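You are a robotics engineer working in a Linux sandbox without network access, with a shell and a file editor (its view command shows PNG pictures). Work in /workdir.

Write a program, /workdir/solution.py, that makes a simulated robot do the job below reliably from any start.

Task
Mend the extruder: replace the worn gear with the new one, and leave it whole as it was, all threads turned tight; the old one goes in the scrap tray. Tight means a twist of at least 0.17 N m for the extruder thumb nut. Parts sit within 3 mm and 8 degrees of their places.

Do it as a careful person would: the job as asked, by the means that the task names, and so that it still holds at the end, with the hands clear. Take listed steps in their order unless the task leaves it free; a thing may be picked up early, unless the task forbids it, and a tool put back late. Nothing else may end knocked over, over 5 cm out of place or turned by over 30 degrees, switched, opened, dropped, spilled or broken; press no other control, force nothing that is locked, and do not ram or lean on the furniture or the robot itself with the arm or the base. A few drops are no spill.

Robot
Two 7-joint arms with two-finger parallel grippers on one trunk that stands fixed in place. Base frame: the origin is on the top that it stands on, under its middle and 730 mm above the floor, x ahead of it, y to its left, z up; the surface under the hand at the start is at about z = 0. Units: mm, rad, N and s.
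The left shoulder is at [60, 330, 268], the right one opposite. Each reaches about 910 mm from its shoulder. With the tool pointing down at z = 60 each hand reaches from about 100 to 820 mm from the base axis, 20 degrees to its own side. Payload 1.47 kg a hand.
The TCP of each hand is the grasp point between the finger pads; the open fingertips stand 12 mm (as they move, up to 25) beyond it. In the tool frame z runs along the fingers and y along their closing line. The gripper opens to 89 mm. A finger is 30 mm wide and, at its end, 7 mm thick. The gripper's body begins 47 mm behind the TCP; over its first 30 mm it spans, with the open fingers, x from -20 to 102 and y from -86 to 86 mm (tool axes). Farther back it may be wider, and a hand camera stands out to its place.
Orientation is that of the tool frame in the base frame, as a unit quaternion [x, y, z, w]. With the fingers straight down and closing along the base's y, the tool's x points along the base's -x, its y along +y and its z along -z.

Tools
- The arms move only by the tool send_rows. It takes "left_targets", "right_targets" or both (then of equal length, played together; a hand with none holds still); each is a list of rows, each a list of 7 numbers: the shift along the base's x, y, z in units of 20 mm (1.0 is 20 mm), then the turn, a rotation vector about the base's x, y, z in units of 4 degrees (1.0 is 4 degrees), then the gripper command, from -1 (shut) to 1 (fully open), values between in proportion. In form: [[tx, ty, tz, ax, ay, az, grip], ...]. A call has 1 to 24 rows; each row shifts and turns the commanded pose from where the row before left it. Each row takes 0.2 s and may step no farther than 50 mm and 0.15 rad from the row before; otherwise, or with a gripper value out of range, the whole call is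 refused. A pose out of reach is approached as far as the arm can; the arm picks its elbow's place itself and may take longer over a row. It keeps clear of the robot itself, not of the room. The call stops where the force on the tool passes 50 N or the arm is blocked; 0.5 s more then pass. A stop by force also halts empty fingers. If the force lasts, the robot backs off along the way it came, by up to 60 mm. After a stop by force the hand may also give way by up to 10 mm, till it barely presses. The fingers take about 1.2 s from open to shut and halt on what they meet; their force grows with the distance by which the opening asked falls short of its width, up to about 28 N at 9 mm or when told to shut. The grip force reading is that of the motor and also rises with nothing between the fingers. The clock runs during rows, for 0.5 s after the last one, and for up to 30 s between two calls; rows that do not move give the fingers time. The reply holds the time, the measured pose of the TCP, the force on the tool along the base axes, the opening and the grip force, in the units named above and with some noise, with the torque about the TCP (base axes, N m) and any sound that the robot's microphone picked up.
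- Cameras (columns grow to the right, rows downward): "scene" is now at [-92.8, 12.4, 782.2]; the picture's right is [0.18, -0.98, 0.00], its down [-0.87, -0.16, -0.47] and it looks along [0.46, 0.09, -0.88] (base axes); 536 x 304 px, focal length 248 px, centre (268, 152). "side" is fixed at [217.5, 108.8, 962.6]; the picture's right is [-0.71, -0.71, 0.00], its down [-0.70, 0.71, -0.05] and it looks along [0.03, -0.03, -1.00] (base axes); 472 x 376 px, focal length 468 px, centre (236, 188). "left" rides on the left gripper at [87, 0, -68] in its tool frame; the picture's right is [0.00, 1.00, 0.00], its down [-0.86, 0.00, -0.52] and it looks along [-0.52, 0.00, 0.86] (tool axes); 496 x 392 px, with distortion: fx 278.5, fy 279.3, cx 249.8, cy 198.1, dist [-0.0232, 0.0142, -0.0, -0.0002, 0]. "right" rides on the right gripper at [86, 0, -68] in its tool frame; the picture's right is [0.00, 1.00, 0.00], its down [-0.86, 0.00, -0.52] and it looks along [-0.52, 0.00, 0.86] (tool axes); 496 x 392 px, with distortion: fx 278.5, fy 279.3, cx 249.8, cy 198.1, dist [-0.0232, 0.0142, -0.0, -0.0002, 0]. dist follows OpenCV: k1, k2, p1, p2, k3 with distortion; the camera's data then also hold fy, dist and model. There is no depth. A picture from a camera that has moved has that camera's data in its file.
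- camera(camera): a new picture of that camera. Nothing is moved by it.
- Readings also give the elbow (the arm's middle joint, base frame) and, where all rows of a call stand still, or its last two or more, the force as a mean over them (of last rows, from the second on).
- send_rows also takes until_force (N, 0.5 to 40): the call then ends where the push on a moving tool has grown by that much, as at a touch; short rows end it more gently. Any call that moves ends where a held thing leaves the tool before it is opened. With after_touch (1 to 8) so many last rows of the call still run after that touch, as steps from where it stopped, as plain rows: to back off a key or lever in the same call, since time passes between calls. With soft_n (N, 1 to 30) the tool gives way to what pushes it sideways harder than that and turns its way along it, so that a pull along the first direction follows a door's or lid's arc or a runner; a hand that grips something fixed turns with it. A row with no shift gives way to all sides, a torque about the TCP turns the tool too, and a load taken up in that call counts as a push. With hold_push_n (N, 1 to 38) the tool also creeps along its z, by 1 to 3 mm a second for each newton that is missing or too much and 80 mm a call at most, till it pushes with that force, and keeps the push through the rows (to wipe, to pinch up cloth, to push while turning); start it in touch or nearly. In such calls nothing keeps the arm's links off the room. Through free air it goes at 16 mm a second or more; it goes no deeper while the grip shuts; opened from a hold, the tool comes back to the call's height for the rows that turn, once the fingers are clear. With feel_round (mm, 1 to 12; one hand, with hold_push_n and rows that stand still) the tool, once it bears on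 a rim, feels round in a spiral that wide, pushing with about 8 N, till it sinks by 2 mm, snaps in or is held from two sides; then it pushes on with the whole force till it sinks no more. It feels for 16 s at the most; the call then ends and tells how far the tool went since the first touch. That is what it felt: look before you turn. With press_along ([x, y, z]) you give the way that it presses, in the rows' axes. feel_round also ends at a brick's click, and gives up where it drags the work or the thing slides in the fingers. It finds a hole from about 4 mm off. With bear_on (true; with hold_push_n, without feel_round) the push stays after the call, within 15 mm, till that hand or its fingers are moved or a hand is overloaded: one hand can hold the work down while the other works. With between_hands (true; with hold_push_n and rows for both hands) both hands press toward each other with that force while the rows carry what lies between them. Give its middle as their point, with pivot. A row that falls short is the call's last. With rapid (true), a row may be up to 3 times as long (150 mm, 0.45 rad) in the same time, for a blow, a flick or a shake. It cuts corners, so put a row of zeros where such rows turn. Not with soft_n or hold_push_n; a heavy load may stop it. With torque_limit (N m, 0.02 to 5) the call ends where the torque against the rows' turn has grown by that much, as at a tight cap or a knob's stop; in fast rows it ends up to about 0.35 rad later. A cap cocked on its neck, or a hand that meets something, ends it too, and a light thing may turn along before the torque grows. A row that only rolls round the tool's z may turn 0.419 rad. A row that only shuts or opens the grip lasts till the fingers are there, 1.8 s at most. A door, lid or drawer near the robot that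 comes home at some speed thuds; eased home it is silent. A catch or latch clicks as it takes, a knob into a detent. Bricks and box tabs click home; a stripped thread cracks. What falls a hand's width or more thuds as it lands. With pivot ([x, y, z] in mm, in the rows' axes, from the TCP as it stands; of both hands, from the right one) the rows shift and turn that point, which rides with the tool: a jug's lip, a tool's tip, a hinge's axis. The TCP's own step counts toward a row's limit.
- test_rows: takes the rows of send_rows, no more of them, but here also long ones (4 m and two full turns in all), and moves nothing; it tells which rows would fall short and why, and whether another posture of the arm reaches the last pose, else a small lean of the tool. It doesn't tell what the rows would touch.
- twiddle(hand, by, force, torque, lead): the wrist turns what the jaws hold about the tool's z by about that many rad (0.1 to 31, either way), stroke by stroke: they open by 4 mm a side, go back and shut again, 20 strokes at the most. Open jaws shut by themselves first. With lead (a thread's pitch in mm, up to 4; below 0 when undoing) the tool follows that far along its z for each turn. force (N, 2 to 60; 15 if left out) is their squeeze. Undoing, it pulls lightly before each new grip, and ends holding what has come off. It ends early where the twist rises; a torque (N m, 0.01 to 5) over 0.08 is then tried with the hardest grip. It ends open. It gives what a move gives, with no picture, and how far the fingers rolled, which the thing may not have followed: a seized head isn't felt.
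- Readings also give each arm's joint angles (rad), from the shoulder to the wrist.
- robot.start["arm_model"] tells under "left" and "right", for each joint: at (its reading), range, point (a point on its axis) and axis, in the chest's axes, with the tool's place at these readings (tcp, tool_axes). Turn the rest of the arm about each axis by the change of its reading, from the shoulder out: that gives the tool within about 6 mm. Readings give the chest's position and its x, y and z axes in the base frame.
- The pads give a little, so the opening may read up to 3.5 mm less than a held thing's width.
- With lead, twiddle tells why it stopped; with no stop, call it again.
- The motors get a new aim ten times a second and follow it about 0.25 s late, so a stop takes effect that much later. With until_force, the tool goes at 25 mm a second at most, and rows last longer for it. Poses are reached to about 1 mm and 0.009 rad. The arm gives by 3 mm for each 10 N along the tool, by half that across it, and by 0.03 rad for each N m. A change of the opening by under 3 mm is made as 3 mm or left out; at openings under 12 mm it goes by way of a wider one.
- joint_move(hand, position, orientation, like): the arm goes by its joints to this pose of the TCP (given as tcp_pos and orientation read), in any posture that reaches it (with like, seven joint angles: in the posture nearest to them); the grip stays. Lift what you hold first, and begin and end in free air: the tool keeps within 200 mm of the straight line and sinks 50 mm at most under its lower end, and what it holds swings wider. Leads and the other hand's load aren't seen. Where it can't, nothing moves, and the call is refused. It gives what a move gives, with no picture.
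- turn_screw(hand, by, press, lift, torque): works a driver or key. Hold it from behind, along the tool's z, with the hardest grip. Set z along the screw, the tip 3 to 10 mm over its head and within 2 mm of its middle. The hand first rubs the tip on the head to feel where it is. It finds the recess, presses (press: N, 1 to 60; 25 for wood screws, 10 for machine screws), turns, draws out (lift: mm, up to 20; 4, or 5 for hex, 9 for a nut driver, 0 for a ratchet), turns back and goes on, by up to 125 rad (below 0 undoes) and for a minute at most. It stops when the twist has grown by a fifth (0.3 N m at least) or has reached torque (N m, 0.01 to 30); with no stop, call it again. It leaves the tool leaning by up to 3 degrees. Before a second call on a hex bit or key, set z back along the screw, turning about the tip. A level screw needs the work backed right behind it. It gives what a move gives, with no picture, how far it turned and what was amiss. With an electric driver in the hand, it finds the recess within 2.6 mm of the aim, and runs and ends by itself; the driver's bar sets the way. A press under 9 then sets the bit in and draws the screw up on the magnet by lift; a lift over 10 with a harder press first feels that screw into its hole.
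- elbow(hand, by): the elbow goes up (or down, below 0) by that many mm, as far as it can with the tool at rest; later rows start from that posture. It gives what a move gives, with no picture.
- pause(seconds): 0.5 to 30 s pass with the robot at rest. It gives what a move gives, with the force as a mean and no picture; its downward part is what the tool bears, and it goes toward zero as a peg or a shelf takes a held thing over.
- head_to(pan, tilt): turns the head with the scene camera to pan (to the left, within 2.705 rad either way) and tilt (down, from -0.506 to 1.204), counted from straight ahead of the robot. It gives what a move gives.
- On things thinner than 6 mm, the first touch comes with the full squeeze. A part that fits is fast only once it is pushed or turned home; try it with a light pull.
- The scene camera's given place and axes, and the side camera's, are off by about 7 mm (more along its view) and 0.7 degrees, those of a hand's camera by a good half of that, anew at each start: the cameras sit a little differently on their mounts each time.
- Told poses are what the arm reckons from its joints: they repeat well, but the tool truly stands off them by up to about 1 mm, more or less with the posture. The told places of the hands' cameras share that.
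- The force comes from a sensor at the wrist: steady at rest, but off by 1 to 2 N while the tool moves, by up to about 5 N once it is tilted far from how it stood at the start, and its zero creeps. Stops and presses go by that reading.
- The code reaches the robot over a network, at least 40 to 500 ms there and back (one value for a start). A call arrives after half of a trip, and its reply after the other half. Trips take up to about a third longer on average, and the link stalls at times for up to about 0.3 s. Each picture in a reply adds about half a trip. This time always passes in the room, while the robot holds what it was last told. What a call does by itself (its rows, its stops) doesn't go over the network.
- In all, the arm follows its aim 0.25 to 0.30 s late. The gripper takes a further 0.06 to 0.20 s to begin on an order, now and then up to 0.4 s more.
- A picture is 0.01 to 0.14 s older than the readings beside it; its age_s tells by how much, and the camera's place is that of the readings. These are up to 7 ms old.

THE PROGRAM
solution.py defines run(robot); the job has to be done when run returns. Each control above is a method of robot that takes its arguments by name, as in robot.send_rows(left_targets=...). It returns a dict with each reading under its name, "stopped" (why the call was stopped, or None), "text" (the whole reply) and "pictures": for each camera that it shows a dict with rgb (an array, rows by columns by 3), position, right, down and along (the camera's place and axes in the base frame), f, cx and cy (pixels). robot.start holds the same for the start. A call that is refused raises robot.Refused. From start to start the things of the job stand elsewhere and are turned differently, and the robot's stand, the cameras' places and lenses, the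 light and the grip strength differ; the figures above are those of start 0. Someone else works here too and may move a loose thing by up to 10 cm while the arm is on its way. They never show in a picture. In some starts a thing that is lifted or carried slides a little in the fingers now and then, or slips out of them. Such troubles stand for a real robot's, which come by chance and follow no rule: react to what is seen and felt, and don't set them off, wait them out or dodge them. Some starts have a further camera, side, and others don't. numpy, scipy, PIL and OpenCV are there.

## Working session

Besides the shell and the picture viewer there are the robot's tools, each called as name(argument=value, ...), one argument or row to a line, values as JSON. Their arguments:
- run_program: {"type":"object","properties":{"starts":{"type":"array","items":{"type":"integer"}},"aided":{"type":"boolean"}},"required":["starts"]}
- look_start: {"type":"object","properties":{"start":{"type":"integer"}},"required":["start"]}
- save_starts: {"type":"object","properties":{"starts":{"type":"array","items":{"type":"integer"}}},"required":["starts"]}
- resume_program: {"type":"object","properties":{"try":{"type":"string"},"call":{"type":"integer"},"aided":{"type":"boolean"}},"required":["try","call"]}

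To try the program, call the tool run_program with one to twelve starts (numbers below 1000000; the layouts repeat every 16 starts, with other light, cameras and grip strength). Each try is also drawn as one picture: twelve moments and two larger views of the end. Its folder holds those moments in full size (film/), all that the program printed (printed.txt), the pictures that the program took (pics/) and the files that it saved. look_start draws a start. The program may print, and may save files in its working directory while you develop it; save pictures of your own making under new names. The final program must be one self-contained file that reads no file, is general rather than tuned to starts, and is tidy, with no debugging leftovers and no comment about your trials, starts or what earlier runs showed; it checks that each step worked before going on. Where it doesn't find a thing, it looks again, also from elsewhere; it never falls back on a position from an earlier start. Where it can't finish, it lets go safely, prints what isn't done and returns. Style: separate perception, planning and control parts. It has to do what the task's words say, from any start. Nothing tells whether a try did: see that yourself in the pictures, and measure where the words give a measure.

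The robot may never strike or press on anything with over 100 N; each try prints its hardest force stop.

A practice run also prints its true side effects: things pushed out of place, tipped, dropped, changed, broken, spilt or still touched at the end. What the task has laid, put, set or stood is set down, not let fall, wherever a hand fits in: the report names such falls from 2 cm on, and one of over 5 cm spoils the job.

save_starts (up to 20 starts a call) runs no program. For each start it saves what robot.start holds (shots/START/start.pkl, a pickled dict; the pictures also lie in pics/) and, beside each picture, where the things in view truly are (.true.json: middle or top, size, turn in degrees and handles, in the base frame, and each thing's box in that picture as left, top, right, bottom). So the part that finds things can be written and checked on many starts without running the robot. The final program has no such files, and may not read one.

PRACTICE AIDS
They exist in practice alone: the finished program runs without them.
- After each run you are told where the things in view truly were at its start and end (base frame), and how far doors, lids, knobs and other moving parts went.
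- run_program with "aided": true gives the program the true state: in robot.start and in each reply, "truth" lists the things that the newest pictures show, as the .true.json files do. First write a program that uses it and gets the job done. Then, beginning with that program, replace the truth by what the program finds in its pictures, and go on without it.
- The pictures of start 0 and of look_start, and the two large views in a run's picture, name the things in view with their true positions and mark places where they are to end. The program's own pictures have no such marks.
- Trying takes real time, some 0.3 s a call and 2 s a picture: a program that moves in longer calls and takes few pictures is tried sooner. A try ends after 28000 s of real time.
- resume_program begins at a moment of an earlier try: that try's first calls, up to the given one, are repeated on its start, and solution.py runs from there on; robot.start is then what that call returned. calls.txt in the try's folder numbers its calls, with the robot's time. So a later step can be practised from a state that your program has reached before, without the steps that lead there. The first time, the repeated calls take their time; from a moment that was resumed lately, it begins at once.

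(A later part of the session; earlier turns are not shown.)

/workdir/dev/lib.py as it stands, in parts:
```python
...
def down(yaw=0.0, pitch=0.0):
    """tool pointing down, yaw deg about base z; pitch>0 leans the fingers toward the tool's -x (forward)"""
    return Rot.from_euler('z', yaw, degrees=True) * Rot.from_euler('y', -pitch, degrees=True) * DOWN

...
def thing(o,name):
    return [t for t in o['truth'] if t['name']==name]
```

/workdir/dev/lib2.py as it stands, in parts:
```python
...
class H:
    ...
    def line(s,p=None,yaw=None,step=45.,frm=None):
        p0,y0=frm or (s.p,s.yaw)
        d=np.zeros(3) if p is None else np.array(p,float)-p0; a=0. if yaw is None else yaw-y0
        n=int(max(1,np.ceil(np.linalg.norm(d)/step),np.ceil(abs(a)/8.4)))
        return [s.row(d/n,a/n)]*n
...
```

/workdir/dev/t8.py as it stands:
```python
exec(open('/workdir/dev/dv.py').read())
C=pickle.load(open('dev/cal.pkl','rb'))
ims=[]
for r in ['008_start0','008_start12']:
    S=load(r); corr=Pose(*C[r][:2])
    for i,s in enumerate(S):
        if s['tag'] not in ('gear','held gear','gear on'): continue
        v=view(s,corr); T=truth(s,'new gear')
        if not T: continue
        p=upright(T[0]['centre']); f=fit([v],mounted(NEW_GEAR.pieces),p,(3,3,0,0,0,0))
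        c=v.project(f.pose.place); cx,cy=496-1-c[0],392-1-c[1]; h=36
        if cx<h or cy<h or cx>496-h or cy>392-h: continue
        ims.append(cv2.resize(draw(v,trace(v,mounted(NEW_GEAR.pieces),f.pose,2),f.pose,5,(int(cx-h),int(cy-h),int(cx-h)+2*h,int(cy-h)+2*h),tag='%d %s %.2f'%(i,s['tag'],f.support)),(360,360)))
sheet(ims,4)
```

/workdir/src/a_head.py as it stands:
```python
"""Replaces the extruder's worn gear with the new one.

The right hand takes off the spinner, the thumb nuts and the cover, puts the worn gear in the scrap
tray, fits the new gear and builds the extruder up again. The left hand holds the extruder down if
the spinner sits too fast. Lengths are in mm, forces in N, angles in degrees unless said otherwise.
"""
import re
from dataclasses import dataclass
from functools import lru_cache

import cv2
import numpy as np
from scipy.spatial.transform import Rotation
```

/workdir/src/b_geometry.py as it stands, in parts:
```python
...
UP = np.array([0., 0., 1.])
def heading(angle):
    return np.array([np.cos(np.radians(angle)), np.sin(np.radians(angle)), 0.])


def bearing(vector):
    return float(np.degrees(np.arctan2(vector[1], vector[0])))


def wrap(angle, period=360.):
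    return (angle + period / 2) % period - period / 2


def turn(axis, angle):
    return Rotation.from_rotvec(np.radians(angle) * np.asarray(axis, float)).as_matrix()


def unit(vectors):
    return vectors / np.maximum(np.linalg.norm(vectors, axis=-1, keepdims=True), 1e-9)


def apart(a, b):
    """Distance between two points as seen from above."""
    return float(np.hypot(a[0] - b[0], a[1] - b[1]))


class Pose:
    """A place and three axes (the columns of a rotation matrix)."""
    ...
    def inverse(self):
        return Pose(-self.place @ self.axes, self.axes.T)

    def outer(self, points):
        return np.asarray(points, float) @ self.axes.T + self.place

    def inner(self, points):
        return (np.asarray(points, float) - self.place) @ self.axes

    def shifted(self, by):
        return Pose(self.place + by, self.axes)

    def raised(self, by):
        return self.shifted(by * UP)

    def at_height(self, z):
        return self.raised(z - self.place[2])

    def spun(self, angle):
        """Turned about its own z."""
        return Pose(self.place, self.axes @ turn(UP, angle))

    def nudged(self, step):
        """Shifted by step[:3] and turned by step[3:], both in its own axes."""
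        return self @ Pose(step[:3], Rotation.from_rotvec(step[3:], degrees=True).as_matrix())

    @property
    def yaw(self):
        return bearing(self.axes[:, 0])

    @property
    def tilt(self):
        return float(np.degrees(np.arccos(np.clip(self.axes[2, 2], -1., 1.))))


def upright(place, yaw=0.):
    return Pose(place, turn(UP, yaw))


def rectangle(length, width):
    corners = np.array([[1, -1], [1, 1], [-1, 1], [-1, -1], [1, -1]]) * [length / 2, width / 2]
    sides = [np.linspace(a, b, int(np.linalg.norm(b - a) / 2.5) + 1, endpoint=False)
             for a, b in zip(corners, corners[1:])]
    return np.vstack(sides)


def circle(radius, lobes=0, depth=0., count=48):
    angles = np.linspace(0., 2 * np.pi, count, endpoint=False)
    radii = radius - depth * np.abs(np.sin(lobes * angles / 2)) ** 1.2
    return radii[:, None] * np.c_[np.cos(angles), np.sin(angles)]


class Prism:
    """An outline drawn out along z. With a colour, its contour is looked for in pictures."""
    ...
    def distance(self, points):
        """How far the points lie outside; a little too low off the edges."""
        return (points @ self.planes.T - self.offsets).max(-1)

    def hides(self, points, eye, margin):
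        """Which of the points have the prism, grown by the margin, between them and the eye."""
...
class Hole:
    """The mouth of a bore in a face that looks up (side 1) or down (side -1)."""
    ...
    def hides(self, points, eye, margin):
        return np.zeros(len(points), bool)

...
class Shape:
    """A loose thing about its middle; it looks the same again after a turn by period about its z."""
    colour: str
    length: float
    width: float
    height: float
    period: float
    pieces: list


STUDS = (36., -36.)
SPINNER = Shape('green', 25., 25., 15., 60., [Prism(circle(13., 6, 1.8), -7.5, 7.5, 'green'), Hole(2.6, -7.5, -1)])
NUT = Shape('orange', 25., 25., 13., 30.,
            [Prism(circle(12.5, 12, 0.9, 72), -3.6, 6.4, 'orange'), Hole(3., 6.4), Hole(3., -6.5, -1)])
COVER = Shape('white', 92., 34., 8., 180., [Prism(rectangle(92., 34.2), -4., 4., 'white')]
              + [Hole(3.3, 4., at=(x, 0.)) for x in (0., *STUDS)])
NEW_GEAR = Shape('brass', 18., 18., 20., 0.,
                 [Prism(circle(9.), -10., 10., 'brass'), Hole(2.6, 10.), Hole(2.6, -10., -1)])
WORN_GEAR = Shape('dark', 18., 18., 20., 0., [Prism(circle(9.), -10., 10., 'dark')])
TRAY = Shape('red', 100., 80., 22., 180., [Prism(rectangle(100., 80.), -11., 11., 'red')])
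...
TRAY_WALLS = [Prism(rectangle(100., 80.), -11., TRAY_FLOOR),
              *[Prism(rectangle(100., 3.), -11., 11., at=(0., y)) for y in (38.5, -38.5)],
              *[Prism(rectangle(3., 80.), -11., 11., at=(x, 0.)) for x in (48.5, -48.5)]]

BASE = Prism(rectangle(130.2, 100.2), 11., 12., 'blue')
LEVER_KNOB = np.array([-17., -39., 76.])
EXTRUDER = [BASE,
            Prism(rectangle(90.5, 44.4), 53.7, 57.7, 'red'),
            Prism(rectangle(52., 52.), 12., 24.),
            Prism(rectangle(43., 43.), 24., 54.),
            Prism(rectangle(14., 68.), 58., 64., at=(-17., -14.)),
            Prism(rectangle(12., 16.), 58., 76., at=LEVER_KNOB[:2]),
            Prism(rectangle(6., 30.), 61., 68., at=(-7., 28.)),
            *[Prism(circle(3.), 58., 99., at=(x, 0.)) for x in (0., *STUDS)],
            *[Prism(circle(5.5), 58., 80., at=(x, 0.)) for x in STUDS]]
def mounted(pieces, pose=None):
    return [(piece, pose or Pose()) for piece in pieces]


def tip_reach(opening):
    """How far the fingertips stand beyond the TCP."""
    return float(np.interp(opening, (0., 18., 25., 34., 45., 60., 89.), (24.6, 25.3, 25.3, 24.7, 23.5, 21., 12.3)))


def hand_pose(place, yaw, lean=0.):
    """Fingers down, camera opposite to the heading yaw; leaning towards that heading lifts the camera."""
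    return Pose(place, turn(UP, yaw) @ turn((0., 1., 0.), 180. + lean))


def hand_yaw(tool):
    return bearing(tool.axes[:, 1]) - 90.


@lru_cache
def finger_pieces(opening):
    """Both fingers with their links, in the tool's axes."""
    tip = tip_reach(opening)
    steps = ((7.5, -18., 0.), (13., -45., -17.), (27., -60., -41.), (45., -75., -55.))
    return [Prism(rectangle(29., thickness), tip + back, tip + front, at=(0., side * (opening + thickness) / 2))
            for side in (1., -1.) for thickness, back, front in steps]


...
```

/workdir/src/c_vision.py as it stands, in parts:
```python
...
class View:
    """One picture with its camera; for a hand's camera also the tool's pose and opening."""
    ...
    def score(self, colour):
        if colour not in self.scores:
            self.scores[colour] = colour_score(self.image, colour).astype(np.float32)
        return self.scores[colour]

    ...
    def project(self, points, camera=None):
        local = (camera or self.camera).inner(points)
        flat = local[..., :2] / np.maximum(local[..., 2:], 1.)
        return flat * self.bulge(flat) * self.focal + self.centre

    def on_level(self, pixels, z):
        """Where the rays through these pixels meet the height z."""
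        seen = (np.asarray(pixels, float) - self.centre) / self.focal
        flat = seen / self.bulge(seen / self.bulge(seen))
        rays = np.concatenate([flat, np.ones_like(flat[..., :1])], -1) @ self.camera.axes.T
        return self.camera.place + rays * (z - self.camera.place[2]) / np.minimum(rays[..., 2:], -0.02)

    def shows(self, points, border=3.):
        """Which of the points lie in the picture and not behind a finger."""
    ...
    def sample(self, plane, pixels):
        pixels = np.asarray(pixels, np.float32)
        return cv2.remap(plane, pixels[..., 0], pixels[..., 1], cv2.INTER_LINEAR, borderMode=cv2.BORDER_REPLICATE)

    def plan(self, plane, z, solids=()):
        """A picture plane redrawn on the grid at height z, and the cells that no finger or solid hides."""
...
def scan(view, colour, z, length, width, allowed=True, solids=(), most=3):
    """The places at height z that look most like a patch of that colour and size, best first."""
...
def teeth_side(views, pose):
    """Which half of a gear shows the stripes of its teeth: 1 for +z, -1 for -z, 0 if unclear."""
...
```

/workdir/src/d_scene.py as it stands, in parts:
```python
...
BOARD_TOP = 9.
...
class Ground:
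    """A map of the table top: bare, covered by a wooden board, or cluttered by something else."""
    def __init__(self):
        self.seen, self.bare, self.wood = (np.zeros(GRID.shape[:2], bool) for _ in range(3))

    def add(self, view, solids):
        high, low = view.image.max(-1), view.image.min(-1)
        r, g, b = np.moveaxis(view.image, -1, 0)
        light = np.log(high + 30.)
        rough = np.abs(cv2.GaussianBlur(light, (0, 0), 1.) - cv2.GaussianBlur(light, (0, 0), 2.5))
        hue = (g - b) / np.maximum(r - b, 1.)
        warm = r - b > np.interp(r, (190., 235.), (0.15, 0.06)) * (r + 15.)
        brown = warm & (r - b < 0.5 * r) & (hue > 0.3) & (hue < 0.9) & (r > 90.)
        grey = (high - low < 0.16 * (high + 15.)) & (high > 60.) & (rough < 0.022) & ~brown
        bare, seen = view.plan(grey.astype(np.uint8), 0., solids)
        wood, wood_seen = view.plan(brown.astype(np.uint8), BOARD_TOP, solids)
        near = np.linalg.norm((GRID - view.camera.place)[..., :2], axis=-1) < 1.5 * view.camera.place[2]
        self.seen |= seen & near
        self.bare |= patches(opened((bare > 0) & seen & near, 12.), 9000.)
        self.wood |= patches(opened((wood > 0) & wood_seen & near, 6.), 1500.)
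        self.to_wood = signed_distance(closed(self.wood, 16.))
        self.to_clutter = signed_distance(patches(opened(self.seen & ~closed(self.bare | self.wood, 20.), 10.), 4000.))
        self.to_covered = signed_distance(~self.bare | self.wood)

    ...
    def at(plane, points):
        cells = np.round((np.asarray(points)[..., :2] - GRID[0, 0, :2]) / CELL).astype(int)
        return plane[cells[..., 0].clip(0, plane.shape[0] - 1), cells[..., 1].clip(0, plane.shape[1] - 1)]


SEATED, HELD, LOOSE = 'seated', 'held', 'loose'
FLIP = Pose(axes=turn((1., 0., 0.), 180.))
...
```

View /workdir/m.png

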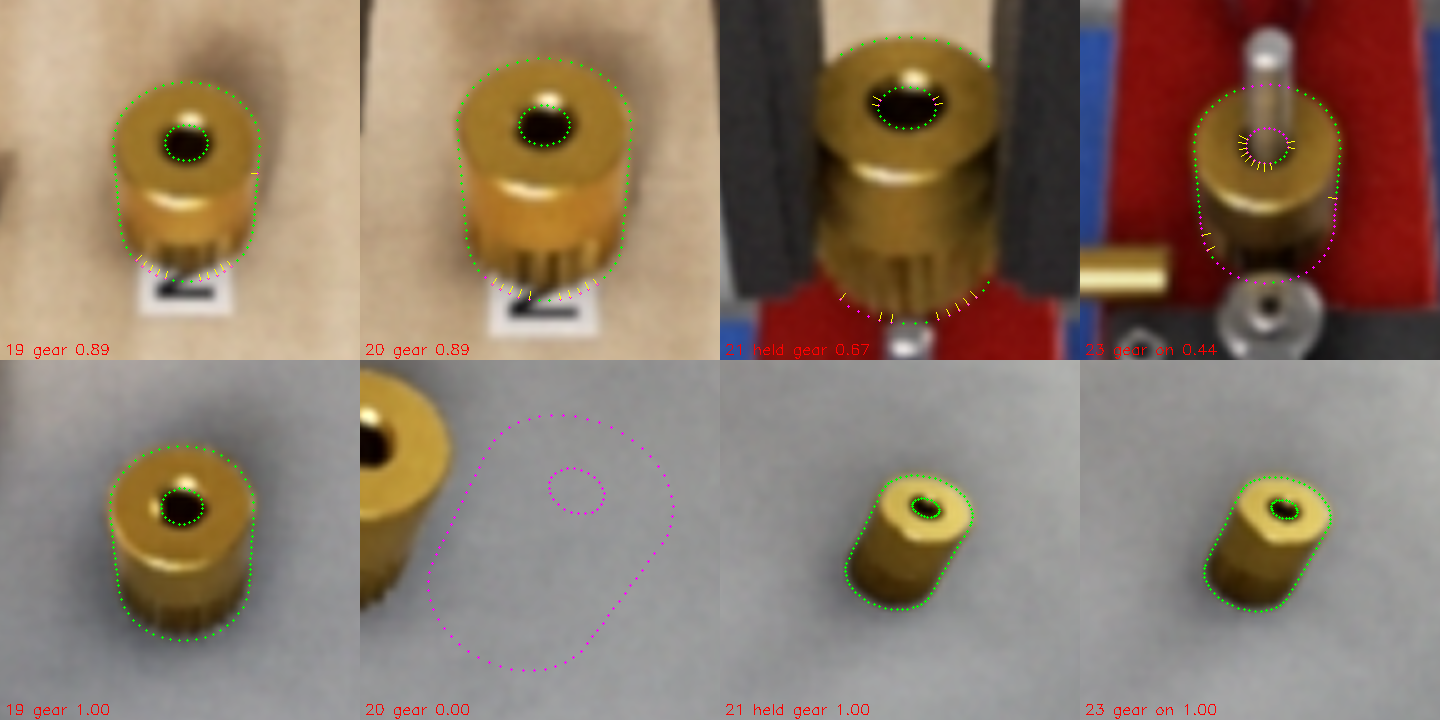

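```bash
cd /workdir; python3 - <<'E'
import re
def sub(path,old,new):
    s=open(path).read(); assert s.count(old)==1,(path,old,s.count(old)); open(path,'w').write(s.replace(old,new))
g='src/b_geometry.py'
sub(g,'''    @property
    def yaw(self):''','''    def differs(self, other):
        """By how much, as the distance plus the angle between the two."""
        angle = np.degrees(Rotation.from_matrix(self.axes.T @ other.axes).magnitude())
        return float(np.linalg.norm(self.place - other.place) + angle)

    @property
    def yaw(self):''')
sub(g,'''    period: float
    pieces: list

''','''    period: float
    pieces: list

    @cached_property
    def body(self):
        return Prism(self.pieces[0].outline, -self.height / 2, self.height / 2)

''')
sub(g,'''                 [Prism(circle(9.), -10., 10., 'brass'), Hole(2.6, 10.), Hole(2.6, -10., -1)])''',
'''                 [Prism(circle(9.), -2., 10., 'brass'), Prism(circle(8.5), -9.8, -2., 'brass'),
                  Hole(2.6, 10.), Hole(2.6, -10., -1)])''')
E
sed -i 's/from functools import lru_cache/from functools import cached_property, lru_cache, partial/' src/a_head.py
python3 dev/t8.py
```

```text
(no output)
```

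View /workdir/m.png

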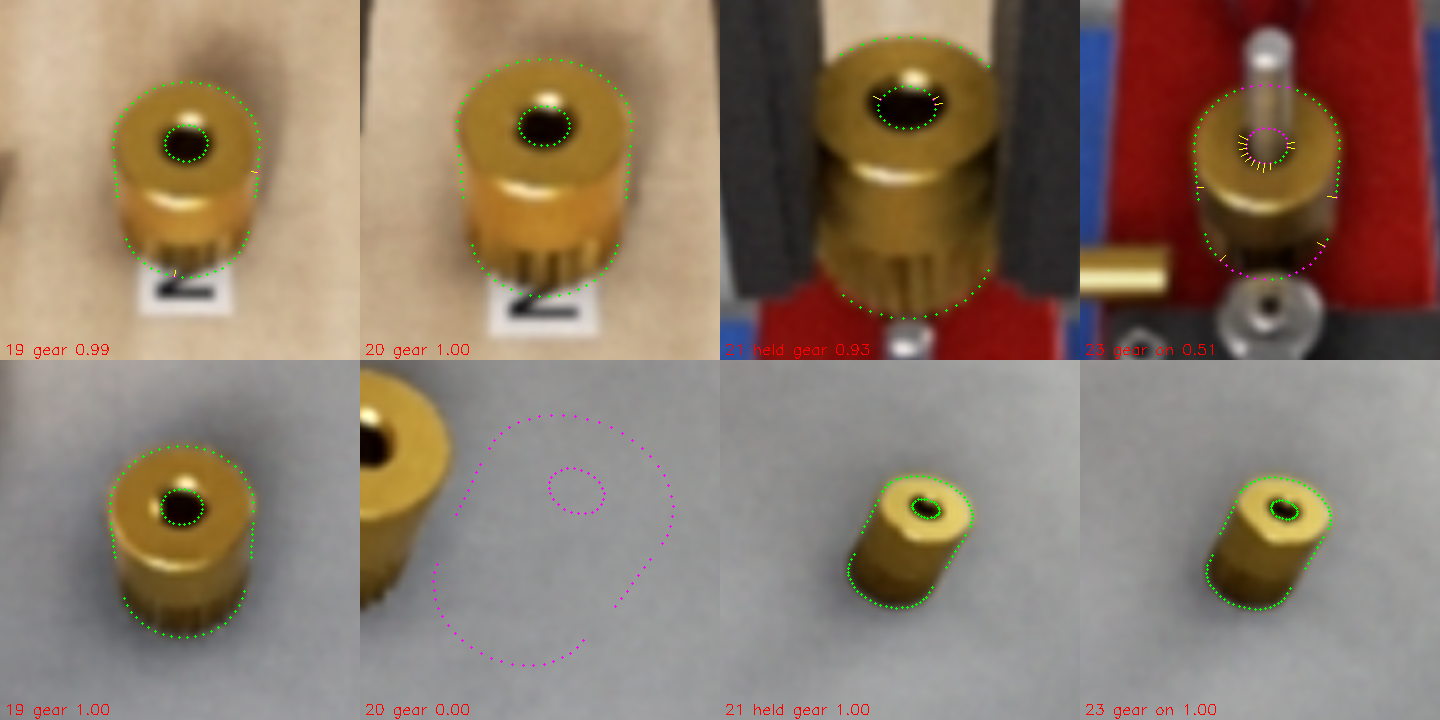

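```bash
cd /workdir; python3 - <<'E'
def sub(path,old,new):
    s=open(path).read(); assert s.count(old)==1,(path,old,s.count(old)); open(path,'w').write(s.replace(old,new))
g='src/b_geometry.py'
sub(g,'''BASE = Prism(''','''SHAFT_TOP = 99.
THREAD, PITCH = 6., 1.
FOOT = Prism(rectangle(130., 100.), 0., 12.)
BASE = Prism(''')
sub(g,"Prism(circle(3.), 58., 99., at=(x, 0.))","Prism(circle(3.), 58., SHAFT_TOP, at=(x, 0.))")
sub(g,'''@lru_cache
def hand_pieces(opening):''','''@lru_cache
def hand_pieces(opening):
    """The whole hand, in the tool's axes.\"\"\"''')
s=open('src/d_scene.py').read()
head=s[:s.index("SEATED, HELD, LOOSE =")]
head=head.replace('''        self.seen, self.bare, self.wood = (np.zeros(GRID.shape[:2], bool) for _ in range(3))
''','''        self.seen, self.bare, self.wood = (np.zeros(GRID.shape[:2], bool) for _ in range(3))
        self.measure()
''').replace('''        self.to_wood = signed''','''        self.measure()

    def measure(self):
        self.to_wood = signed''')
open('src/d_scene.py','w').write(head+'''SEATED, HELD, LOOSE, LOST = 'seated', 'held', 'loose', 'lost'
FLIP = Pose(axes=turn((1., 0., 0.), 180.))


@dataclass(eq=False)
class Part:
    """A part of the extruder, and where it is now."""
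    name: str
    shape: Shape
    seat: Pose           # its place on the extruder
    tips: float          # height of the fingertips over its middle in a grasp
    rest: float = 0.     # how far over its seat it comes to rest before it is fastened
    state: str = SEATED
    rise: float = 0.     # seated: how far over its seat it stands
    pose: Pose = None    # held: in the tool's frame; loose: in the base frame; lost: where it was last
    outline: Pose = None  # held: how the camera saw it in the tool's frame just after the grasp


class Scene:
    """What is known of the things on the table, kept up to date from views."""

    def __init__(self):
        self.extruder = self.tray = None
        self.correction = Pose()
        self.ground = Ground()
        self.spinner = Part('spinner', SPINNER, Pose((0., 0., 97.5)), -4.8, 1.5)
        self.nuts = [Part(f'thumb nut {i + 1}', NUT, Pose((x, 0., 94.5)), -2.3, THREAD) for i, x in enumerate(STUDS)]
        self.cover = Part('cover', COVER, Pose((0., 0., 84.)), -2.2)
        self.worn = Part('worn gear', WORN_GEAR, Pose((0., 0., 68.)), 1.)
        self.new = Part('new gear', NEW_GEAR, Pose((0., 0., 68.)), 1., state=LOST)
        self.parts = [self.spinner, *self.nuts, self.cover, self.worn, self.new]

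    def pose_of(self, part, tool=None):
        """In the base frame; None if that isn't known."""
        if part.state == SEATED and self.extruder is not None:
            return self.extruder @ part.seat.raised(part.rise)
        if part.state == HELD and tool is not None:
            return tool @ part.pose
        return part.pose if part.state == LOOSE else None

    def bodies(self, tool=None, without=()):
        """The parts whose place is known, as (piece, pose); what is held only if the tool is given."""
        placed = [(part.shape.body, self.pose_of(part, tool)) for part in self.parts if part not in without]
        return [(body, pose) for body, pose in placed if pose is not None]

    def solids(self, tool=None, without=()):
        """The same with the extruder and the tray."""
        found = self.bodies(tool, without)
        if self.tray is not None and TRAY not in without:
            found += mounted(TRAY_WALLS, self.tray)
        if self.extruder is not None and EXTRUDER not in without:
            found += mounted([FOOT, *EXTRUDER[1:]], self.extruder)
        return found

    def in_tray(self, part):
        if part.state != LOOSE:
            return False
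        return bool((np.abs(self.tray.inner(part.pose.place)) < [44., 34., 14.]).all())

    def fit_extruder(self, view, guess, reaches):
        seated = [part for part in self.parts if part.state == SEATED]
        others = [(part.shape.body, guess @ part.seat.raised(part.rise)) for part in seated]
        others += self.solids(view.tool, [EXTRUDER, *seated])
        return fit([view], mounted(EXTRUDER), guess, (8., 8., 0., 0., 0., 5.), reaches, others)

    def track_extruder(self, view):
        """Follows small shifts of the extruder; false if it isn't about where it was."""
        found = self.fit_extruder(view, self.extruder, (6., 3., 2.))
        if found.good and found.count >= 40:
            self.extruder = found.pose
        return found.good and found.count >= 40

    def find_extruder(self, view, near):
        """Looks for the blue base, and tells its ends apart by the black lever."""
        for patch in scan(view, 'blue', BASE.top, 130., 100., within(near, 70.)):
            guess = patch if self.extruder is None else self.extruder @ upright(
                self.extruder.inner(patch.place), patch.yaw - self.extruder.yaw)
            guess = guess.raised(-BASE.top)
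            found = self.fit_extruder(view, lever_first([view], guess), (10., 6., 4., 2.))
            if found.count >= 40 and found.support >= 0.5:
                self.extruder = found.pose
                return True
        return False

    def calibrate(self, views):
        """Finds the camera's true place on the hand, and the whole extruder, from views all around it."""
        model = mounted(EXTRUDER)
        for part in (self.spinner, *self.nuts, self.cover):
            model += mounted(part.shape.pieces[:2 if part.shape is NUT else 1], part.seat)
        found = fit(views, model, lever_first(views, self.extruder), (8., 8., 0.5, 0.2, 0.2, 4.),
                    (12., 8., 5., 3., 2., 2.), camera_freedom=(4., 4., 6., 0.5, 0.5, 0.5))
        if found.support >= 0.7:
            self.extruder, self.correction = found.pose, found.correction
        return found.support >= 0.7

    def find_tray(self, view, near):
        others = self.solids(view.tool, [TRAY])
        for patch in scan(view, 'red', 24., TRAY.length, TRAY.width, within(near, 70.), others):
            guess = patch.at_height(BOARD_TOP + TRAY.height / 2)
            found = fit([view], mounted(TRAY.pieces), guess, (6., 6., 2., 1., 1., 5.), (10., 6., 4., 3.), others)
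            if found.count >= 40 and found.support >= 0.45:
                self.tray = found.pose
                return True
        return False

    def fit_part(self, part, views, guess, freedom, reaches=(6., 3., 2.)):
        """Fits a part near the guess, trying other turns of its lobes if the first doesn't suit."""
        nearby = self.solids(views[0].tool, [part])
        others = [(piece, pose) for piece, pose in nearby if not passes_through(piece, pose, guess)]
        pieces = [piece for piece in part.shape.pieces if len(others) == len(nearby) or isinstance(piece, Prism)]
        lobed, best = 0. < part.shape.period < 180., None
        for spin in np.arange(3 if lobed else 1) * part.shape.period / 3:
            found = fit(views, mounted(pieces), guess.spun(spin),
                        (*freedom[:5], 8. if lobed else freedom[5] * bool(part.shape.period)), reaches, others)
            best = found if best is None or found.merit > best.merit + 2. else best
            if best.support > 0.9:
                break
        return best

    def fit_level(self, part, view, guess):
        """Fits a part that can only have shifted sideways and turned about the vertical."""
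        steep = np.abs(guess.axes[2])
        return self.fit_part(part, [view], guess, (*(4. * (steep < 0.7)), *(4. * (steep >= 0.7))))

    def track_loose(self, part, view):
        """Follows small shifts of a loose part; false if it isn't about where it was."""
        found = self.fit_level(part, view, part.pose)
        if found.good and found.support >= 0.7:
            part.pose = teeth_down(part, [view], found.pose)
        return found.good and found.support >= 0.7

    def fit_held(self, part, view):
        """Finds how a part sits between the fingers that have just shut on it."""
        level = self.fit_level(part, view, view.tool @ part.pose)
        if level.good:
            part.pose = view.tool.inverse() @ level.pose
            part.outline = self.held_outline(part, view, part.pose)
        return level.good and part.outline is not None

    def held_outline(self, part, view, guess):
        found = self.fit_part(part, [view], view.tool @ guess, (3., 3., 3., 6., 6., 3.))
        return view.tool.inverse() @ found.pose if found.good else None

    def has_slid(self, part, view):
        """Whether a part has moved in the fingers since the grasp."""
        now = self.held_outline(part, view, part.outline)
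        if now is None:
            return True
        change = part.outline.inverse() @ now
        return np.linalg.norm(change.place) > 1.5 or change.tilt > 4.

    def sightings(self, part, view, allowed, z=12.):
        """Patches of the part's colour that no other known thing accounts for."""
        others = self.bodies(view.tool, [part])
        if part.shape.colour in ('dark', 'brass'):
            others += mounted(EXTRUDER[2:7], self.extruder)
        return scan(view, part.shape.colour, z, part.shape.length, part.shape.width, allowed, others, 4)

    def identify(self, part, views, near):
        """Finds how a loose part lies near a place, from two views; false if it isn't there."""
        fits = []
        twins = [views[1].project(patch.place) for patch in self.sightings(part, views[1], within(near, 80.))]
        for patch in self.sightings(part, views[0], within(near, 60.))[:2] if twins else ():
            pixel = views[0].project(patch.place)
            pair = min(((views[0].on_level(pixel, z), views[1].on_level(twin, z))
                        for twin in twins for z in np.arange(3., 105., 1.5)), key=lambda pair: apart(*pair))
            if apart(*pair) < 12.:
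                level = upright((pair[0] + pair[1]) / 2, patch.yaw)
                fits += [self.fit_part(part, views, level @ Pose(axes=axes), (4., 4., 4., *freedom), (8., 5., 3., 2.))
                         for axes, freedom in resting_ways(part.shape)]
        if not fits:
            return False
        best = max(fits, key=lambda found: found.merit)
        if best.support < 0.8:
            leaning = self.fit_part(part, views, best.pose, (4., 4., 4., 15., 15., 15.), (8., 6., 4., 3., 2.))
            best = leaning if leaning.support > best.support + 0.1 else best
        if best.good:
            part.state, part.pose = LOOSE, teeth_down(part, views, best.pose)
        return best.good

    def rise_of(self, part, view):
        """How far the part stands over its seat; None if the view doesn't show it there."""
        seat = self.extruder @ part.seat
        fits = [self.fit_part(part, [view], seat.raised(rise), (0.3, 0.3, 3., 0., 0., 3.)) for rise in {0., part.rest}]
        best = max(fits, key=lambda found: found.merit)
        return seat.inner(best.pose.place)[2] if best.count >= 12 and best.support >= 0.45 else None


def within(place, radius):
    return np.linalg.norm(GRID[..., :2] - np.asarray(place)[:2], axis=-1) < radius


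def lever_first(views, extruder):
    """The extruder's pose, turned end for end if that is where the black lever shows."""
    ways = [extruder, extruder.spun(180.)]
    knobs = np.array([[way.outer(LEVER_KNOB) for way in ways]])
    return ways[sum(view.sample(view.score('dark'), view.project(knobs))[0] for view in views).argmax()]


def teeth_down(part, views, pose):
    """The pose, with a gear's z pointing away from its teeth."""
    return pose @ FLIP if part.shape is NEW_GEAR and teeth_side(views, pose) > 0 else pose


def passes_through(piece, pose, part_pose):
    """Whether a piece is a stud or the shaft that a part sits on."""
    return piece.top == SHAFT_TOP and piece.distance(pose.inner(part_pose.place)) < 2.


def resting_ways(shape):
    """The ways in which a part can lie on a level top, each with its freedom to turn."""
    ways = [(np.eye(3), (0., 0., 8.))]
    if shape in (NUT, SPINNER):
        ways.append((FLIP.axes, (0., 0., 8.)))
    if shape is not COVER:
        yaws = np.arange(0., 360. if shape in (NUT, SPINNER) else 180., 45.)
        ways += [(turn(UP, yaw) @ turn((0., 1., 0.), 90.), (20., 0., 0.)) for yaw in yaws]
    return ways
''')
E
cat > src/e_plan.py <<'E'
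# ======================================================================================
# Planning: routes, and choices of poses for a hand as lists of (cost, pose)
# ======================================================================================

CARRY = 150.
ABOVE_ALL = 320.
MOST_LEAN = 68.


@lru_cache
def hand_points(opening):
    """Points all over the hand, in the tool's axes; closest together on the fingertips."""
    points = []
    for piece in hand_pieces(opening):
        spacing = 3. if piece.top > 0. else 12.
        ring = piece.outline[::int(spacing / 3)]
        for z in np.linspace(piece.bottom, piece.top, int(min(piece.top - piece.bottom, 90.) / (spacing + 2.)) + 2):
            points.append(np.c_[ring, np.full(len(ring), z)])
        for share in (0.3, 0.65):
            points.append(np.c_[share * ring + (1 - share) * ring.mean(0), np.full(len(ring), piece.top)])
    return np.vstack(points)


def clearance(scene, tool, opening, solids):
    """The least gap between the hand and the things. Clutter of unknown height counts as a steep heap."""
    ground, points = scene.ground, tool.outer(hand_points(round(opening)))
    z, to_clutter = points[:, 2], ground.at(ground.to_clutter, points)
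    gaps = [4. * z.min(), np.maximum(ground.at(ground.to_wood, points), 4. * (z - BOARD_TOP)).min(),
            np.maximum(to_clutter, (z - np.minimum(25. - 2. * to_clutter, 260.)) / 2).min()]
    for piece, pose in solids:
        near = points[np.linalg.norm(points - pose.outer(piece.corners.mean(0)), axis=1)
                      < np.linalg.norm(np.ptp(piece.corners, axis=0)) / 2 + 15.]
        gaps.append(piece.distance(pose.inner(near)).min(initial=15.))
    return min(gaps)


def with_risk(scene, options, opening, solids, wanted=12.):
    """Adds to each cost what the lack of room costs, and leaves out the poses that surely hit something."""
    gaps = [clearance(scene, pose, opening, solids) for _, pose in options]
    return [(cost + (12. * max(1. - gap / wanted, 0.)) ** 2, pose)
            for (cost, pose), gap in zip(options, gaps) if gap > -2.]


def overhead(pose, height=CARRY):
    return pose.at_height(max(pose.place[2], height))


def rolls(start, angle, step=94.):
    """Poses that turn a hand with its fingers down by that angle about the vertical."""
    return [start.spun(-part) for part in np.linspace(0., angle, int(abs(angle) / step) + 2)[1:]]


def routes(scene, start, goal, twist, opening, hub):
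    """Ways up, across and down, with the twist made at the goal, at the start or at a hub."""
    solids = scene.solids()
    least = min(5., *(clearance(scene, overhead(end), opening, solids) for end in (start, goal)))
    for height in (CARRY, ABOVE_ALL):
        first, last = overhead(start, height), overhead(goal, height)
        for place in (last.place, first.place, [*hub, max(first.place[2], 200.)]):
            turning = hand_pose(place, hand_yaw(start))
            route = [first, turning, *rolls(turning, twist), last, goal]
            passed = [pose for a, b in zip(route, route[1:-1]) for pose in steps(a, b, 40., 30.)]
            if all(clearance(scene, pose, opening, solids) >= least for pose in passed):
                yield route


def steps(start, end, stride, rate=None):
    """Even steps from pose to pose; the hand may roll about its own z faster than it turns otherwise."""
    shift = end.place - start.place
    swing = Rotation.from_matrix(start.axes.T @ end.axes).as_rotvec(degrees=True)
    rolling = np.linalg.norm(shift) < 0.2 and np.linalg.norm(swing[:2]) < 0.01
    count = int(max(np.linalg.norm(shift) / stride, np.linalg.norm(swing) / (rate or (23.6 if rolling else 8.3)))) + 1
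    return [Pose(start.place + share * shift, start.nudged([0., 0., 0., *(share * swing)]).axes)
            for share in np.arange(1, count + 1) / count]


def viewing_poses(scene, point, height, opening, used=()):
    """Poses from which the hand's camera sees a point, best from another side than the poses used."""
    options, solids = [], scene.solids()
    for lift, cost in ((0., 0.), (55., 25.), (max(ABOVE_ALL - height, 110.), 70.)):
        back = max(0.4 * (height + lift - point[2]) - 60., 0.)
        for yaw in range(0, 360, 30):
            pose = hand_pose([*(point - back * heading(yaw))[:2], height + lift], yaw)
            alike = sum(max(1. - abs(wrap(yaw - hand_yaw(other))) * len(used) ** 0.6 / 170., 0.) for other in used)
            eye = pose.outer((86., 0., -68.))
            hidden = any(piece.hides(at.inner([point]), at.inner(eye), 4.)[0] for piece, at in solids
                         if piece.distance(at.inner(point)) > 4.) and point[2] < 40.
            options.append((cost + 100. * alike + 40. * hidden, pose))
    return with_risk(scene, options, opening, solids)


def open_width(part):
    return part.shape.width + 12.


def lowest(part, pose):
    return pose.outer(part.shape.body.corners)[:, 2].min()


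def grasp_poses(scene, part):
    """Grasps from above. A part that lies is best taken with its top towards the camera and off the pads'
    middle, since the hand can then lean over to stand it up."""
    pose, tips = scene.pose_of(part), part.tips
    if part.state == SEATED:
        yaws = [(0., pose.yaw + a) for a in range(0, 360, 30 if part.shape is NUT else 180)]
        offsets = [(0., 0.)]
    elif pose.tilt < 8. or part.shape is COVER:
        yaws = [(0.1 * abs(wrap(a, 180.)) * (part.shape is SPINNER), pose.yaw + a)
                for a in range(0, 360, 180 if part.shape is COVER else 15)]
        offsets = [(0., 0.), (25., 4.), (25., -4.), (50., 8.), (50., -8.)]
    else:
        tips = max(-5., lowest(part, pose) + 3. - pose.place[2])
        away = bearing(-pose.axes[:, 2])
        yaws = [(0., a) for a in range(0, 360, 30)] if pose.tilt > 172. else [(0., away), (90., away + 180.)]
        offsets = [(0., 9.), (10., 11.), (10., 7.), (90., 0.), (100., -8.)]
    middle = pose.place + (tips + tip_reach(part.shape.width)) * UP
    return [(first + second, hand_pose(middle - offset * heading(yaw), yaw))
            for first, yaw in yaws for second, offset in offsets]


def held_squarely(part):
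    """Whether a held part can go on its seat as it is; a nut has to lie on the axis that the hand rolls about."""
    return (FLIP @ part.pose).tilt < 8. and (part.shape is not NUT or np.hypot(*part.pose.place[:2]) < 2.)


def seating_poses(scene, part):
    """Poses that bring a held part to its seat, best turned as it was."""
    seat, period = scene.extruder @ part.seat, part.shape.period
    if part.shape in (COVER, SPINNER):
        natural = seat.yaw - (hand_pose((0., 0., 0.), 0.) @ part.pose).yaw
        yaws = [(60. * (spin != 0.), natural + spin) for spin in np.arange(0., 360., period)]
    else:
        yaws = [(0., seat.yaw + a) for a in range(0, 360, 30 if part.shape is NUT else 180)]
    return [(cost, hand_pose(seat.place - hand_pose((0., 0., 0.), yaw).outer(part.pose.place), yaw))
            for cost, yaw in yaws]


def free_spots(scene, part, shoulders):
    """Bare places near the extruder with room all around, and where the hand may turn as it likes."""
    cells, radius = GRID[::5, ::5].reshape(-1, 3), part.shape.length / 2
    bare = scene.ground.at(scene.ground.to_covered, cells) - radius
    cells, bare = cells[bare > 6.], bare[bare > 6.]
    costs = 0.08 * np.linalg.norm(cells - scene.extruder.place, axis=1) + 1.5 * (30. - bare).clip(0.)
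    for piece, pose in scene.solids(without=[part]):
        gap = piece.distance(pose.inner(cells + pose.outer(piece.corners.mean(0))[2] * UP)) - radius
        costs += 2. * ((60. if piece is FOOT else 35.) - gap).clip(0.) + 1000. * (gap < 8.)
    own, other = (np.linalg.norm((cells - shoulder)[:, :2], axis=1) for shoulder in shoulders)
    costs += 0.5 * ((own - 660.).clip(0.) + (280. - other).clip(0.) + (230. - cells[:, 0]).clip(0.))
    costs += 0.3 * (70. - scene.ground.at(scene.ground.to_clutter, cells)).clip(0.)
    spots = []
    while len(spots) < 6 and costs.min(initial=1000.) < 1000.:
        spots.append((costs.min(), cells[costs.argmin()]))
        costs = costs + 1000. * (np.linalg.norm(cells - spots[-1][1], axis=1) < 35.)
    return spots


def set_down_poses(scene, part, spots, right_it):
    """Poses that rest a held part on one of the spots, with the hand leaning if that stands the part up."""
    top = part.pose.axes[:, 2]
    needed = np.degrees(np.arctan2(top[0], -top[2]))
    lean = MOST_LEAN if abs(needed) > 160. else np.clip(needed, -20., MOST_LEAN)
    leans = [(0., lean), (150., 0.)] if right_it and needed > -30. and abs(needed) > 3. else [(0., 0.)]
    options = []
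    for first, lean in leans:
        for yaw in range(0, 360, 30):
            tool = hand_pose((0., 0., 0.), yaw, lean)
            held = tool @ part.pose
            options += [(first + second, tool.shifted(spot - [*held.place[:2], lowest(part, held)]))
                        for second, spot in spots]
    return with_risk(scene, options, open_width(part), scene.solids())


def holding_poses(scene, shoulder, working_hand):
    """Poses in which shut fingers bear on the extruder's base, as far in from its edge as there is room."""
    spots = [(x, y, BASE.top) for x in (-54., -46., -38., 0., 38., 46., 54.) for y in (-39., 0., 39.)]
    spots.sort(key=lambda spot: min(65. - abs(spot[0]), 50. - abs(spot[1])), reverse=True)
    solids = [(piece, pose) for piece, pose in scene.solids() if piece is not FOOT] + working_hand
    homeward, options = bearing(shoulder - scene.extruder.place), []
    for yaw in scene.extruder.yaw + np.arange(0., 360., 30.):
        for lean, twist in ((50., 90.), (50., -90.), (35., 90.), (35., -90.), (28., 180.), (16., 180.)):
            tool = hand_pose((0., 0., 0.), yaw, lean).spun(twist)
            tips = tool.outer(np.vstack([piece.corners for piece in finger_pieces(0.)]))
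            contact = tips[tips[:, 2] < tips[:, 2].min() + 0.5].mean(0)
            for spot in spots if abs(wrap(yaw - homeward)) < 120. else ():
                pose = tool.shifted(scene.extruder.outer(spot) - contact)
                if min(clearance(scene, pose.raised(up), 0., solids) for up in (0., 8.)) > 4.:
                    inset = min(65. - abs(spot[0]), 50. - abs(spot[1]))
                    options.append((0.15 * abs(wrap(yaw - homeward)) - inset, pose))
                    break
    return options


def backed_off(pose):
    """Where a leaning hand comes in from."""
    return pose.shifted(70. * heading(bearing(-pose.axes[:, 2])) + 60. * UP)
E
cat > src/f_arm.py <<'E'
# ======================================================================================
# Control: one arm
# ======================================================================================

class Setback(Exception):
    """A step went wrong in a way that another try may mend."""


class Arm:
    """Moves one hand along poses. aim is the pose last commanded, and tool the one measured."""

    def __init__(self, robot, side):
        self.robot, self.side = robot, side
        self.read(robot.start)
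        self.aim, self.asked = self.tool, self.opening
        model = robot.start['arm_model'][side]
        self.shoulder = np.array(model['point'][0])
        self.sense = -np.sign(self.tool.axes[:, 2] @ model['axis'][-1])
        self.shunned, self.chosen = [], None

    def read(self, reply):
        place, quaternion, self.opening, force, torque, joints = (
            reply[f'{self.side}_{name}']
            for name in ('tcp_pos', 'orientation', 'width', 'wrist_force', 'ft_torque', 'joint angles'))
        self.tool = Pose(place, Rotation.from_quat(quaternion).as_matrix())
        self.force, self.torque, self.wrist = np.array(force), np.array(torque), np.degrees(joints[-1])
        self.stopped, self.text = reply['stopped'] or '', reply['text']

    @property
    def wound(self):
        """How far the wrist stands from its middle, anticlockwise as seen from above."""
        return self.sense * self.wrist

    def heard(self, sound):
        return any(sound in line for line in self.text.splitlines() if line.startswith('heard'))

    def rows(self, poses):
        """The rows that lead through the poses, in whole tenths of a millimetre, and where they end."""
        rows, last = [], self.aim
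        for pose in poses:
            shift = np.round(pose.place - last.place, 1)
            swing = Rotation.from_matrix(pose.axes @ last.axes.T).as_rotvec(degrees=True)
            rows.append([float(v) for v in (*(shift / 20.), *(swing / 4.), np.clip(self.asked / 44.5 - 1., -1., 1.))])
            last = Pose(last.place + shift, pose.axes)
        return {f'{self.side}_targets': rows}, last

    def reach(self, poses):
        """How many of the poses the arm would get to, one after the other."""
        short = re.search(r'fall short: row (\d+)', self.robot.test_rows(**self.rows(poses)[0])['text'])
        return int(short.group(1)) - 1 if short else len(poses)

    def send(self, poses, **options):
        """Plays the poses as rows; false if the arm stopped or fell short."""
        for first in range(0, len(poses), 24):
            rows, end = self.rows(poses[first:first + 24])
            self.read(self.robot.send_rows(**rows, **options))
            if "lies on the row's line" in self.text:
                way = unit(end.place - self.aim.place)
                self.aim = Pose(self.aim.place + way * (way @ (self.tool.place - self.aim.place)), end.axes)
                return False
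            if self.stopped or 'out of reach' in self.text or 'hold_push_n' in options:
                self.aim = self.tool
                return False
            self.aim = end
        return True

    def move(self, *poses, stride=45., **options):
        legs = zip((self.aim, *poses), poses)
        return self.send([pose for a, b in legs if a.differs(b) > 0.05 for pose in steps(a, b, stride)], **options)

    def go(self, *poses, stride=45., **options):
        """A move that nothing ought to stop."""
        if not self.move(*poses, stride=stride, **options):
            raise Setback(f'the {self.side} hand was stopped on its way ({self.stopped or "out of reach"})')

    def true_to(self, goal):
        """The aim that makes up for how far sideways the tool now hangs off its aim."""
        return goal.shifted(((self.aim.place - self.tool.place) * [1., 1., 0.]).clip(-1.5, 1.5))

    def grip(self, opening):
        self.asked = opening
        self.send([self.aim])

    def roll(self, angle, rate=23.6, rise=0., **options):
        """Rolls anticlockwise as seen from above; returns how far the hand turned, and whether it got through."""
        wound, yaw = self.wound, hand_yaw(self.tool)
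        shares = np.linspace(0., 1., int(abs(angle) / rate) + 2)[1:]
        through = self.send([self.aim.spun(-share * angle).raised(share * rise) for share in shares], **options)
        roughly = self.wound - wound
        return roughly + wrap(hand_yaw(self.tool) - yaw - roughly), through

    def roll_limits(self):
        """How far the wrist can be wound either way with the hand at this place."""
        limits = []
        for way in (-1., 1.):
            room = max(155. - way * self.wound, 0.)
            poses = rolls(self.aim, way * room, 15.)
            reached = self.reach(poses)
            limits.append(self.wound + way * room * (1. if reached == len(poses) else max(reached - 1, 0) / len(poses)))
        return limits

    def twist_to(self, goal):
        """The turn about the vertical that leads to the goal with the wrist least wound, and that winding."""
        swing = wrap(bearing(goal.place - self.shoulder) - bearing(self.aim.place - self.shoulder))
        wound = wrap(self.wound + hand_yaw(goal) - hand_yaw(self.aim) - swing)
        return wound - self.wound + swing, wound

    def travel(self, scene, options, stop=overhead):
        """Takes the cheapest pose that the arm can reach, goes as far as stop(pose), and returns the pose."""
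        def cost(option):
            twist, wound = self.twist_to(option[1])
            tried = sum(option[1].differs(pose) < 20. for pose in self.shunned)
            return option[0] + 0.03 * abs(twist) + max(abs(wound) - 135., 0.) + 40. * tried

        hub = (340., 0.3 * self.shoulder[1])
        for _, goal in sorted(options, key=cost)[:40]:
            for route in routes(scene, self.aim, stop(goal), self.twist_to(goal)[0], self.opening, hub):
                reached = self.reach([*route, goal])
                if reached > len(route):
                    self.go(*route)
                    if self.tool.differs(self.aim) > 2.5:
                        self.aim = self.tool
                        self.go(route[-1])
                    self.chosen = goal
                    return goal
                if reached >= len(route) - 1:
                    break
        raise Setback(f'the {self.side} hand finds no clear way to its goal')

    def shun(self):
        """Makes the goal last chosen less likely to be chosen again."""
        self.shunned += [] if self.chosen is None else [self.chosen]

    def pull(self, most, zero):
        """Draws upwards in small steps; true once that goes freely, false if it takes more than most."""
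        start, load = self.tool, 0.
        for _ in range(30):
            self.go(self.aim.raised(np.clip(0.25 * (most - load), 0.6, 2.5)))
            load, risen = zero - self.force[2], self.tool.place[2] - start.place[2]
            if risen > 2.5 and load < min(most, 4.):
                return True
            if load > most or risen > 5.:
                break
        self.go(self.aim.at_height(start.place[2]), stride=1.5)
        return False
E
cat > src/g_scout.py <<'E'
# ======================================================================================
# Control: looking for things with the working hand's camera
# ======================================================================================

WORK_AREA = (GRID[..., 0] > 70.) & within((60., -330.), 820.)


class Scout:
    """Takes the camera to where it sees a thing, and enters what it finds in the scene."""

    def __init__(self, robot, scene, hand):
        self.robot, self.scene, self.hand = robot, scene, hand

    def look(self):
        picture = self.robot.camera(camera=self.hand.side)['pictures'][self.hand.side]
        return View(picture, self.hand.tool, self.hand.opening, self.scene.correction)

    def views_of(self, point, height, count):
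        """Yields views of a point from different sides."""
        used = []
        for _ in range(count):
            used.append(self.hand.travel(self.scene, viewing_poses(self.scene, point, height, self.hand.opening, used)))
            yield self.look()

    def outlooks(self, near, first):
        """Yields wide views: those at hand, of a likely place, from the head, and at last of all the table."""
        yield from first
        if near is not None:
            yield from self.views_of(near * [1., 1., 0.], 260., 2)
        yield View(self.robot.camera(camera='scene')['pictures']['scene'])
        for point in ((340., -60.), (340., 220.), (180., 80.), (200., -200.)):
            yield from self.views_of(np.array([*point, 0.]), ABOVE_ALL, 2)
        yield View(self.robot.camera(camera='scene')['pictures']['scene'])

    def search(self, name, spot, examine, near=None, first=()):
        """Examines the places that spot finds in one wide view after another, until one is the thing."""
        tried = []
        for view in self.outlooks(near, first):
            places = [patch.place for patch in spot(view)]
            for place in places if near is None else sorted(places, key=partial(apart, near)):
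                if all(apart(place, other) > 25. for other in tried):
                    tried.append(place)
                    if examine(place):
                        return
        raise Setback(f'the {name} is nowhere to be seen')

    def find_extruder(self, near=None, first=()):
        def examine(place):
            return any(self.scene.find_extruder(view, place) for view in self.views_of(place, ABOVE_ALL, 2))

        self.search('extruder', lambda view: scan(view, 'blue', BASE.top, 130., 100., WORK_AREA), examine, near, first)

    def find_tray(self, near=None, first=()):
        def spot(view):
            solids = self.scene.solids(view.tool, [TRAY])
            return scan(view, 'red', 24., TRAY.length, TRAY.width, WORK_AREA, solids)

        def examine(place):
            for view in self.views_of(place, 250., 2):
                if self.scene.find_tray(view, place):
                    self.scene.ground.add(view, self.scene.solids(view.tool))
                    return True
            return False

        self.search('scrap tray', spot, examine, near, first)

    def find_part(self, part, first=()):
        """Finds a lost part, starting where it was last; the new gear is first sought near the tray."""
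        scene = self.scene
        near = (scene.tray if part.pose is None else part.pose).place
        if part.pose is not None and apart(near, scene.extruder.place) < 80. and self.seen_seated(part):
            return
        allowed = WORK_AREA & (scene.ground.to_clutter > -20.)
        self.search(part.name, lambda view: scene.sightings(part, view, allowed),
                    lambda place: scene.identify(part, list(self.views_of(place, CARRY, 2)), place), near, first)

    def seen_seated(self, part):
        """Looks from two sides whether a part is on its seat, and if so notes how high it stands."""
        for view in self.views_of(self.scene.extruder.outer(part.seat.place), CARRY + 10., 2):
            rise = self.scene.rise_of(part, view) if self.scene.track_extruder(view) else None
            if rise is not None:
                part.state, part.rise = SEATED, rise
                return True
        return False

    def watch_extruder(self):
        """Makes sure from here that the extruder is still where it was, and returns the view."""
        view = self.look()
        if not self.scene.track_extruder(view):
            self.find_extruder(self.scene.extruder.place)
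            raise Setback('the extruder was not where it had been')
        return view

    def watch(self, part):
        if part.state == SEATED:
            self.watch_extruder()
        elif not self.scene.track_loose(part, self.look()):
            part.state = LOST
            raise Setback(f'the {part.name} was not where it had been')

    def survey(self):
        """Finds the extruder, calibrates the camera on it, maps the table, and finds the tray and the new gear."""
        scene = self.scene
        overview = View(self.robot.start['pictures']['scene'])
        self.find_extruder(first=[overview])
        wide = list(self.views_of(scene.extruder.place, ABOVE_ALL, 3))
        for view in wide:
            scene.ground.add(view, scene.solids())
        if not scene.calibrate(list(self.views_of(scene.extruder.place + 70. * UP, 165., 4))):
            raise Setback('the close views of the extruder do not agree')
        scene.ground = Ground()
        for view in wide:
            view.camera = view.told @ scene.correction
            scene.ground.add(view, scene.solids())
        self.find_tray(first=[*wide, overview])
        self.find_part(scene.new, [self.look()])
E
cat > src/h_fitter.py <<'E'
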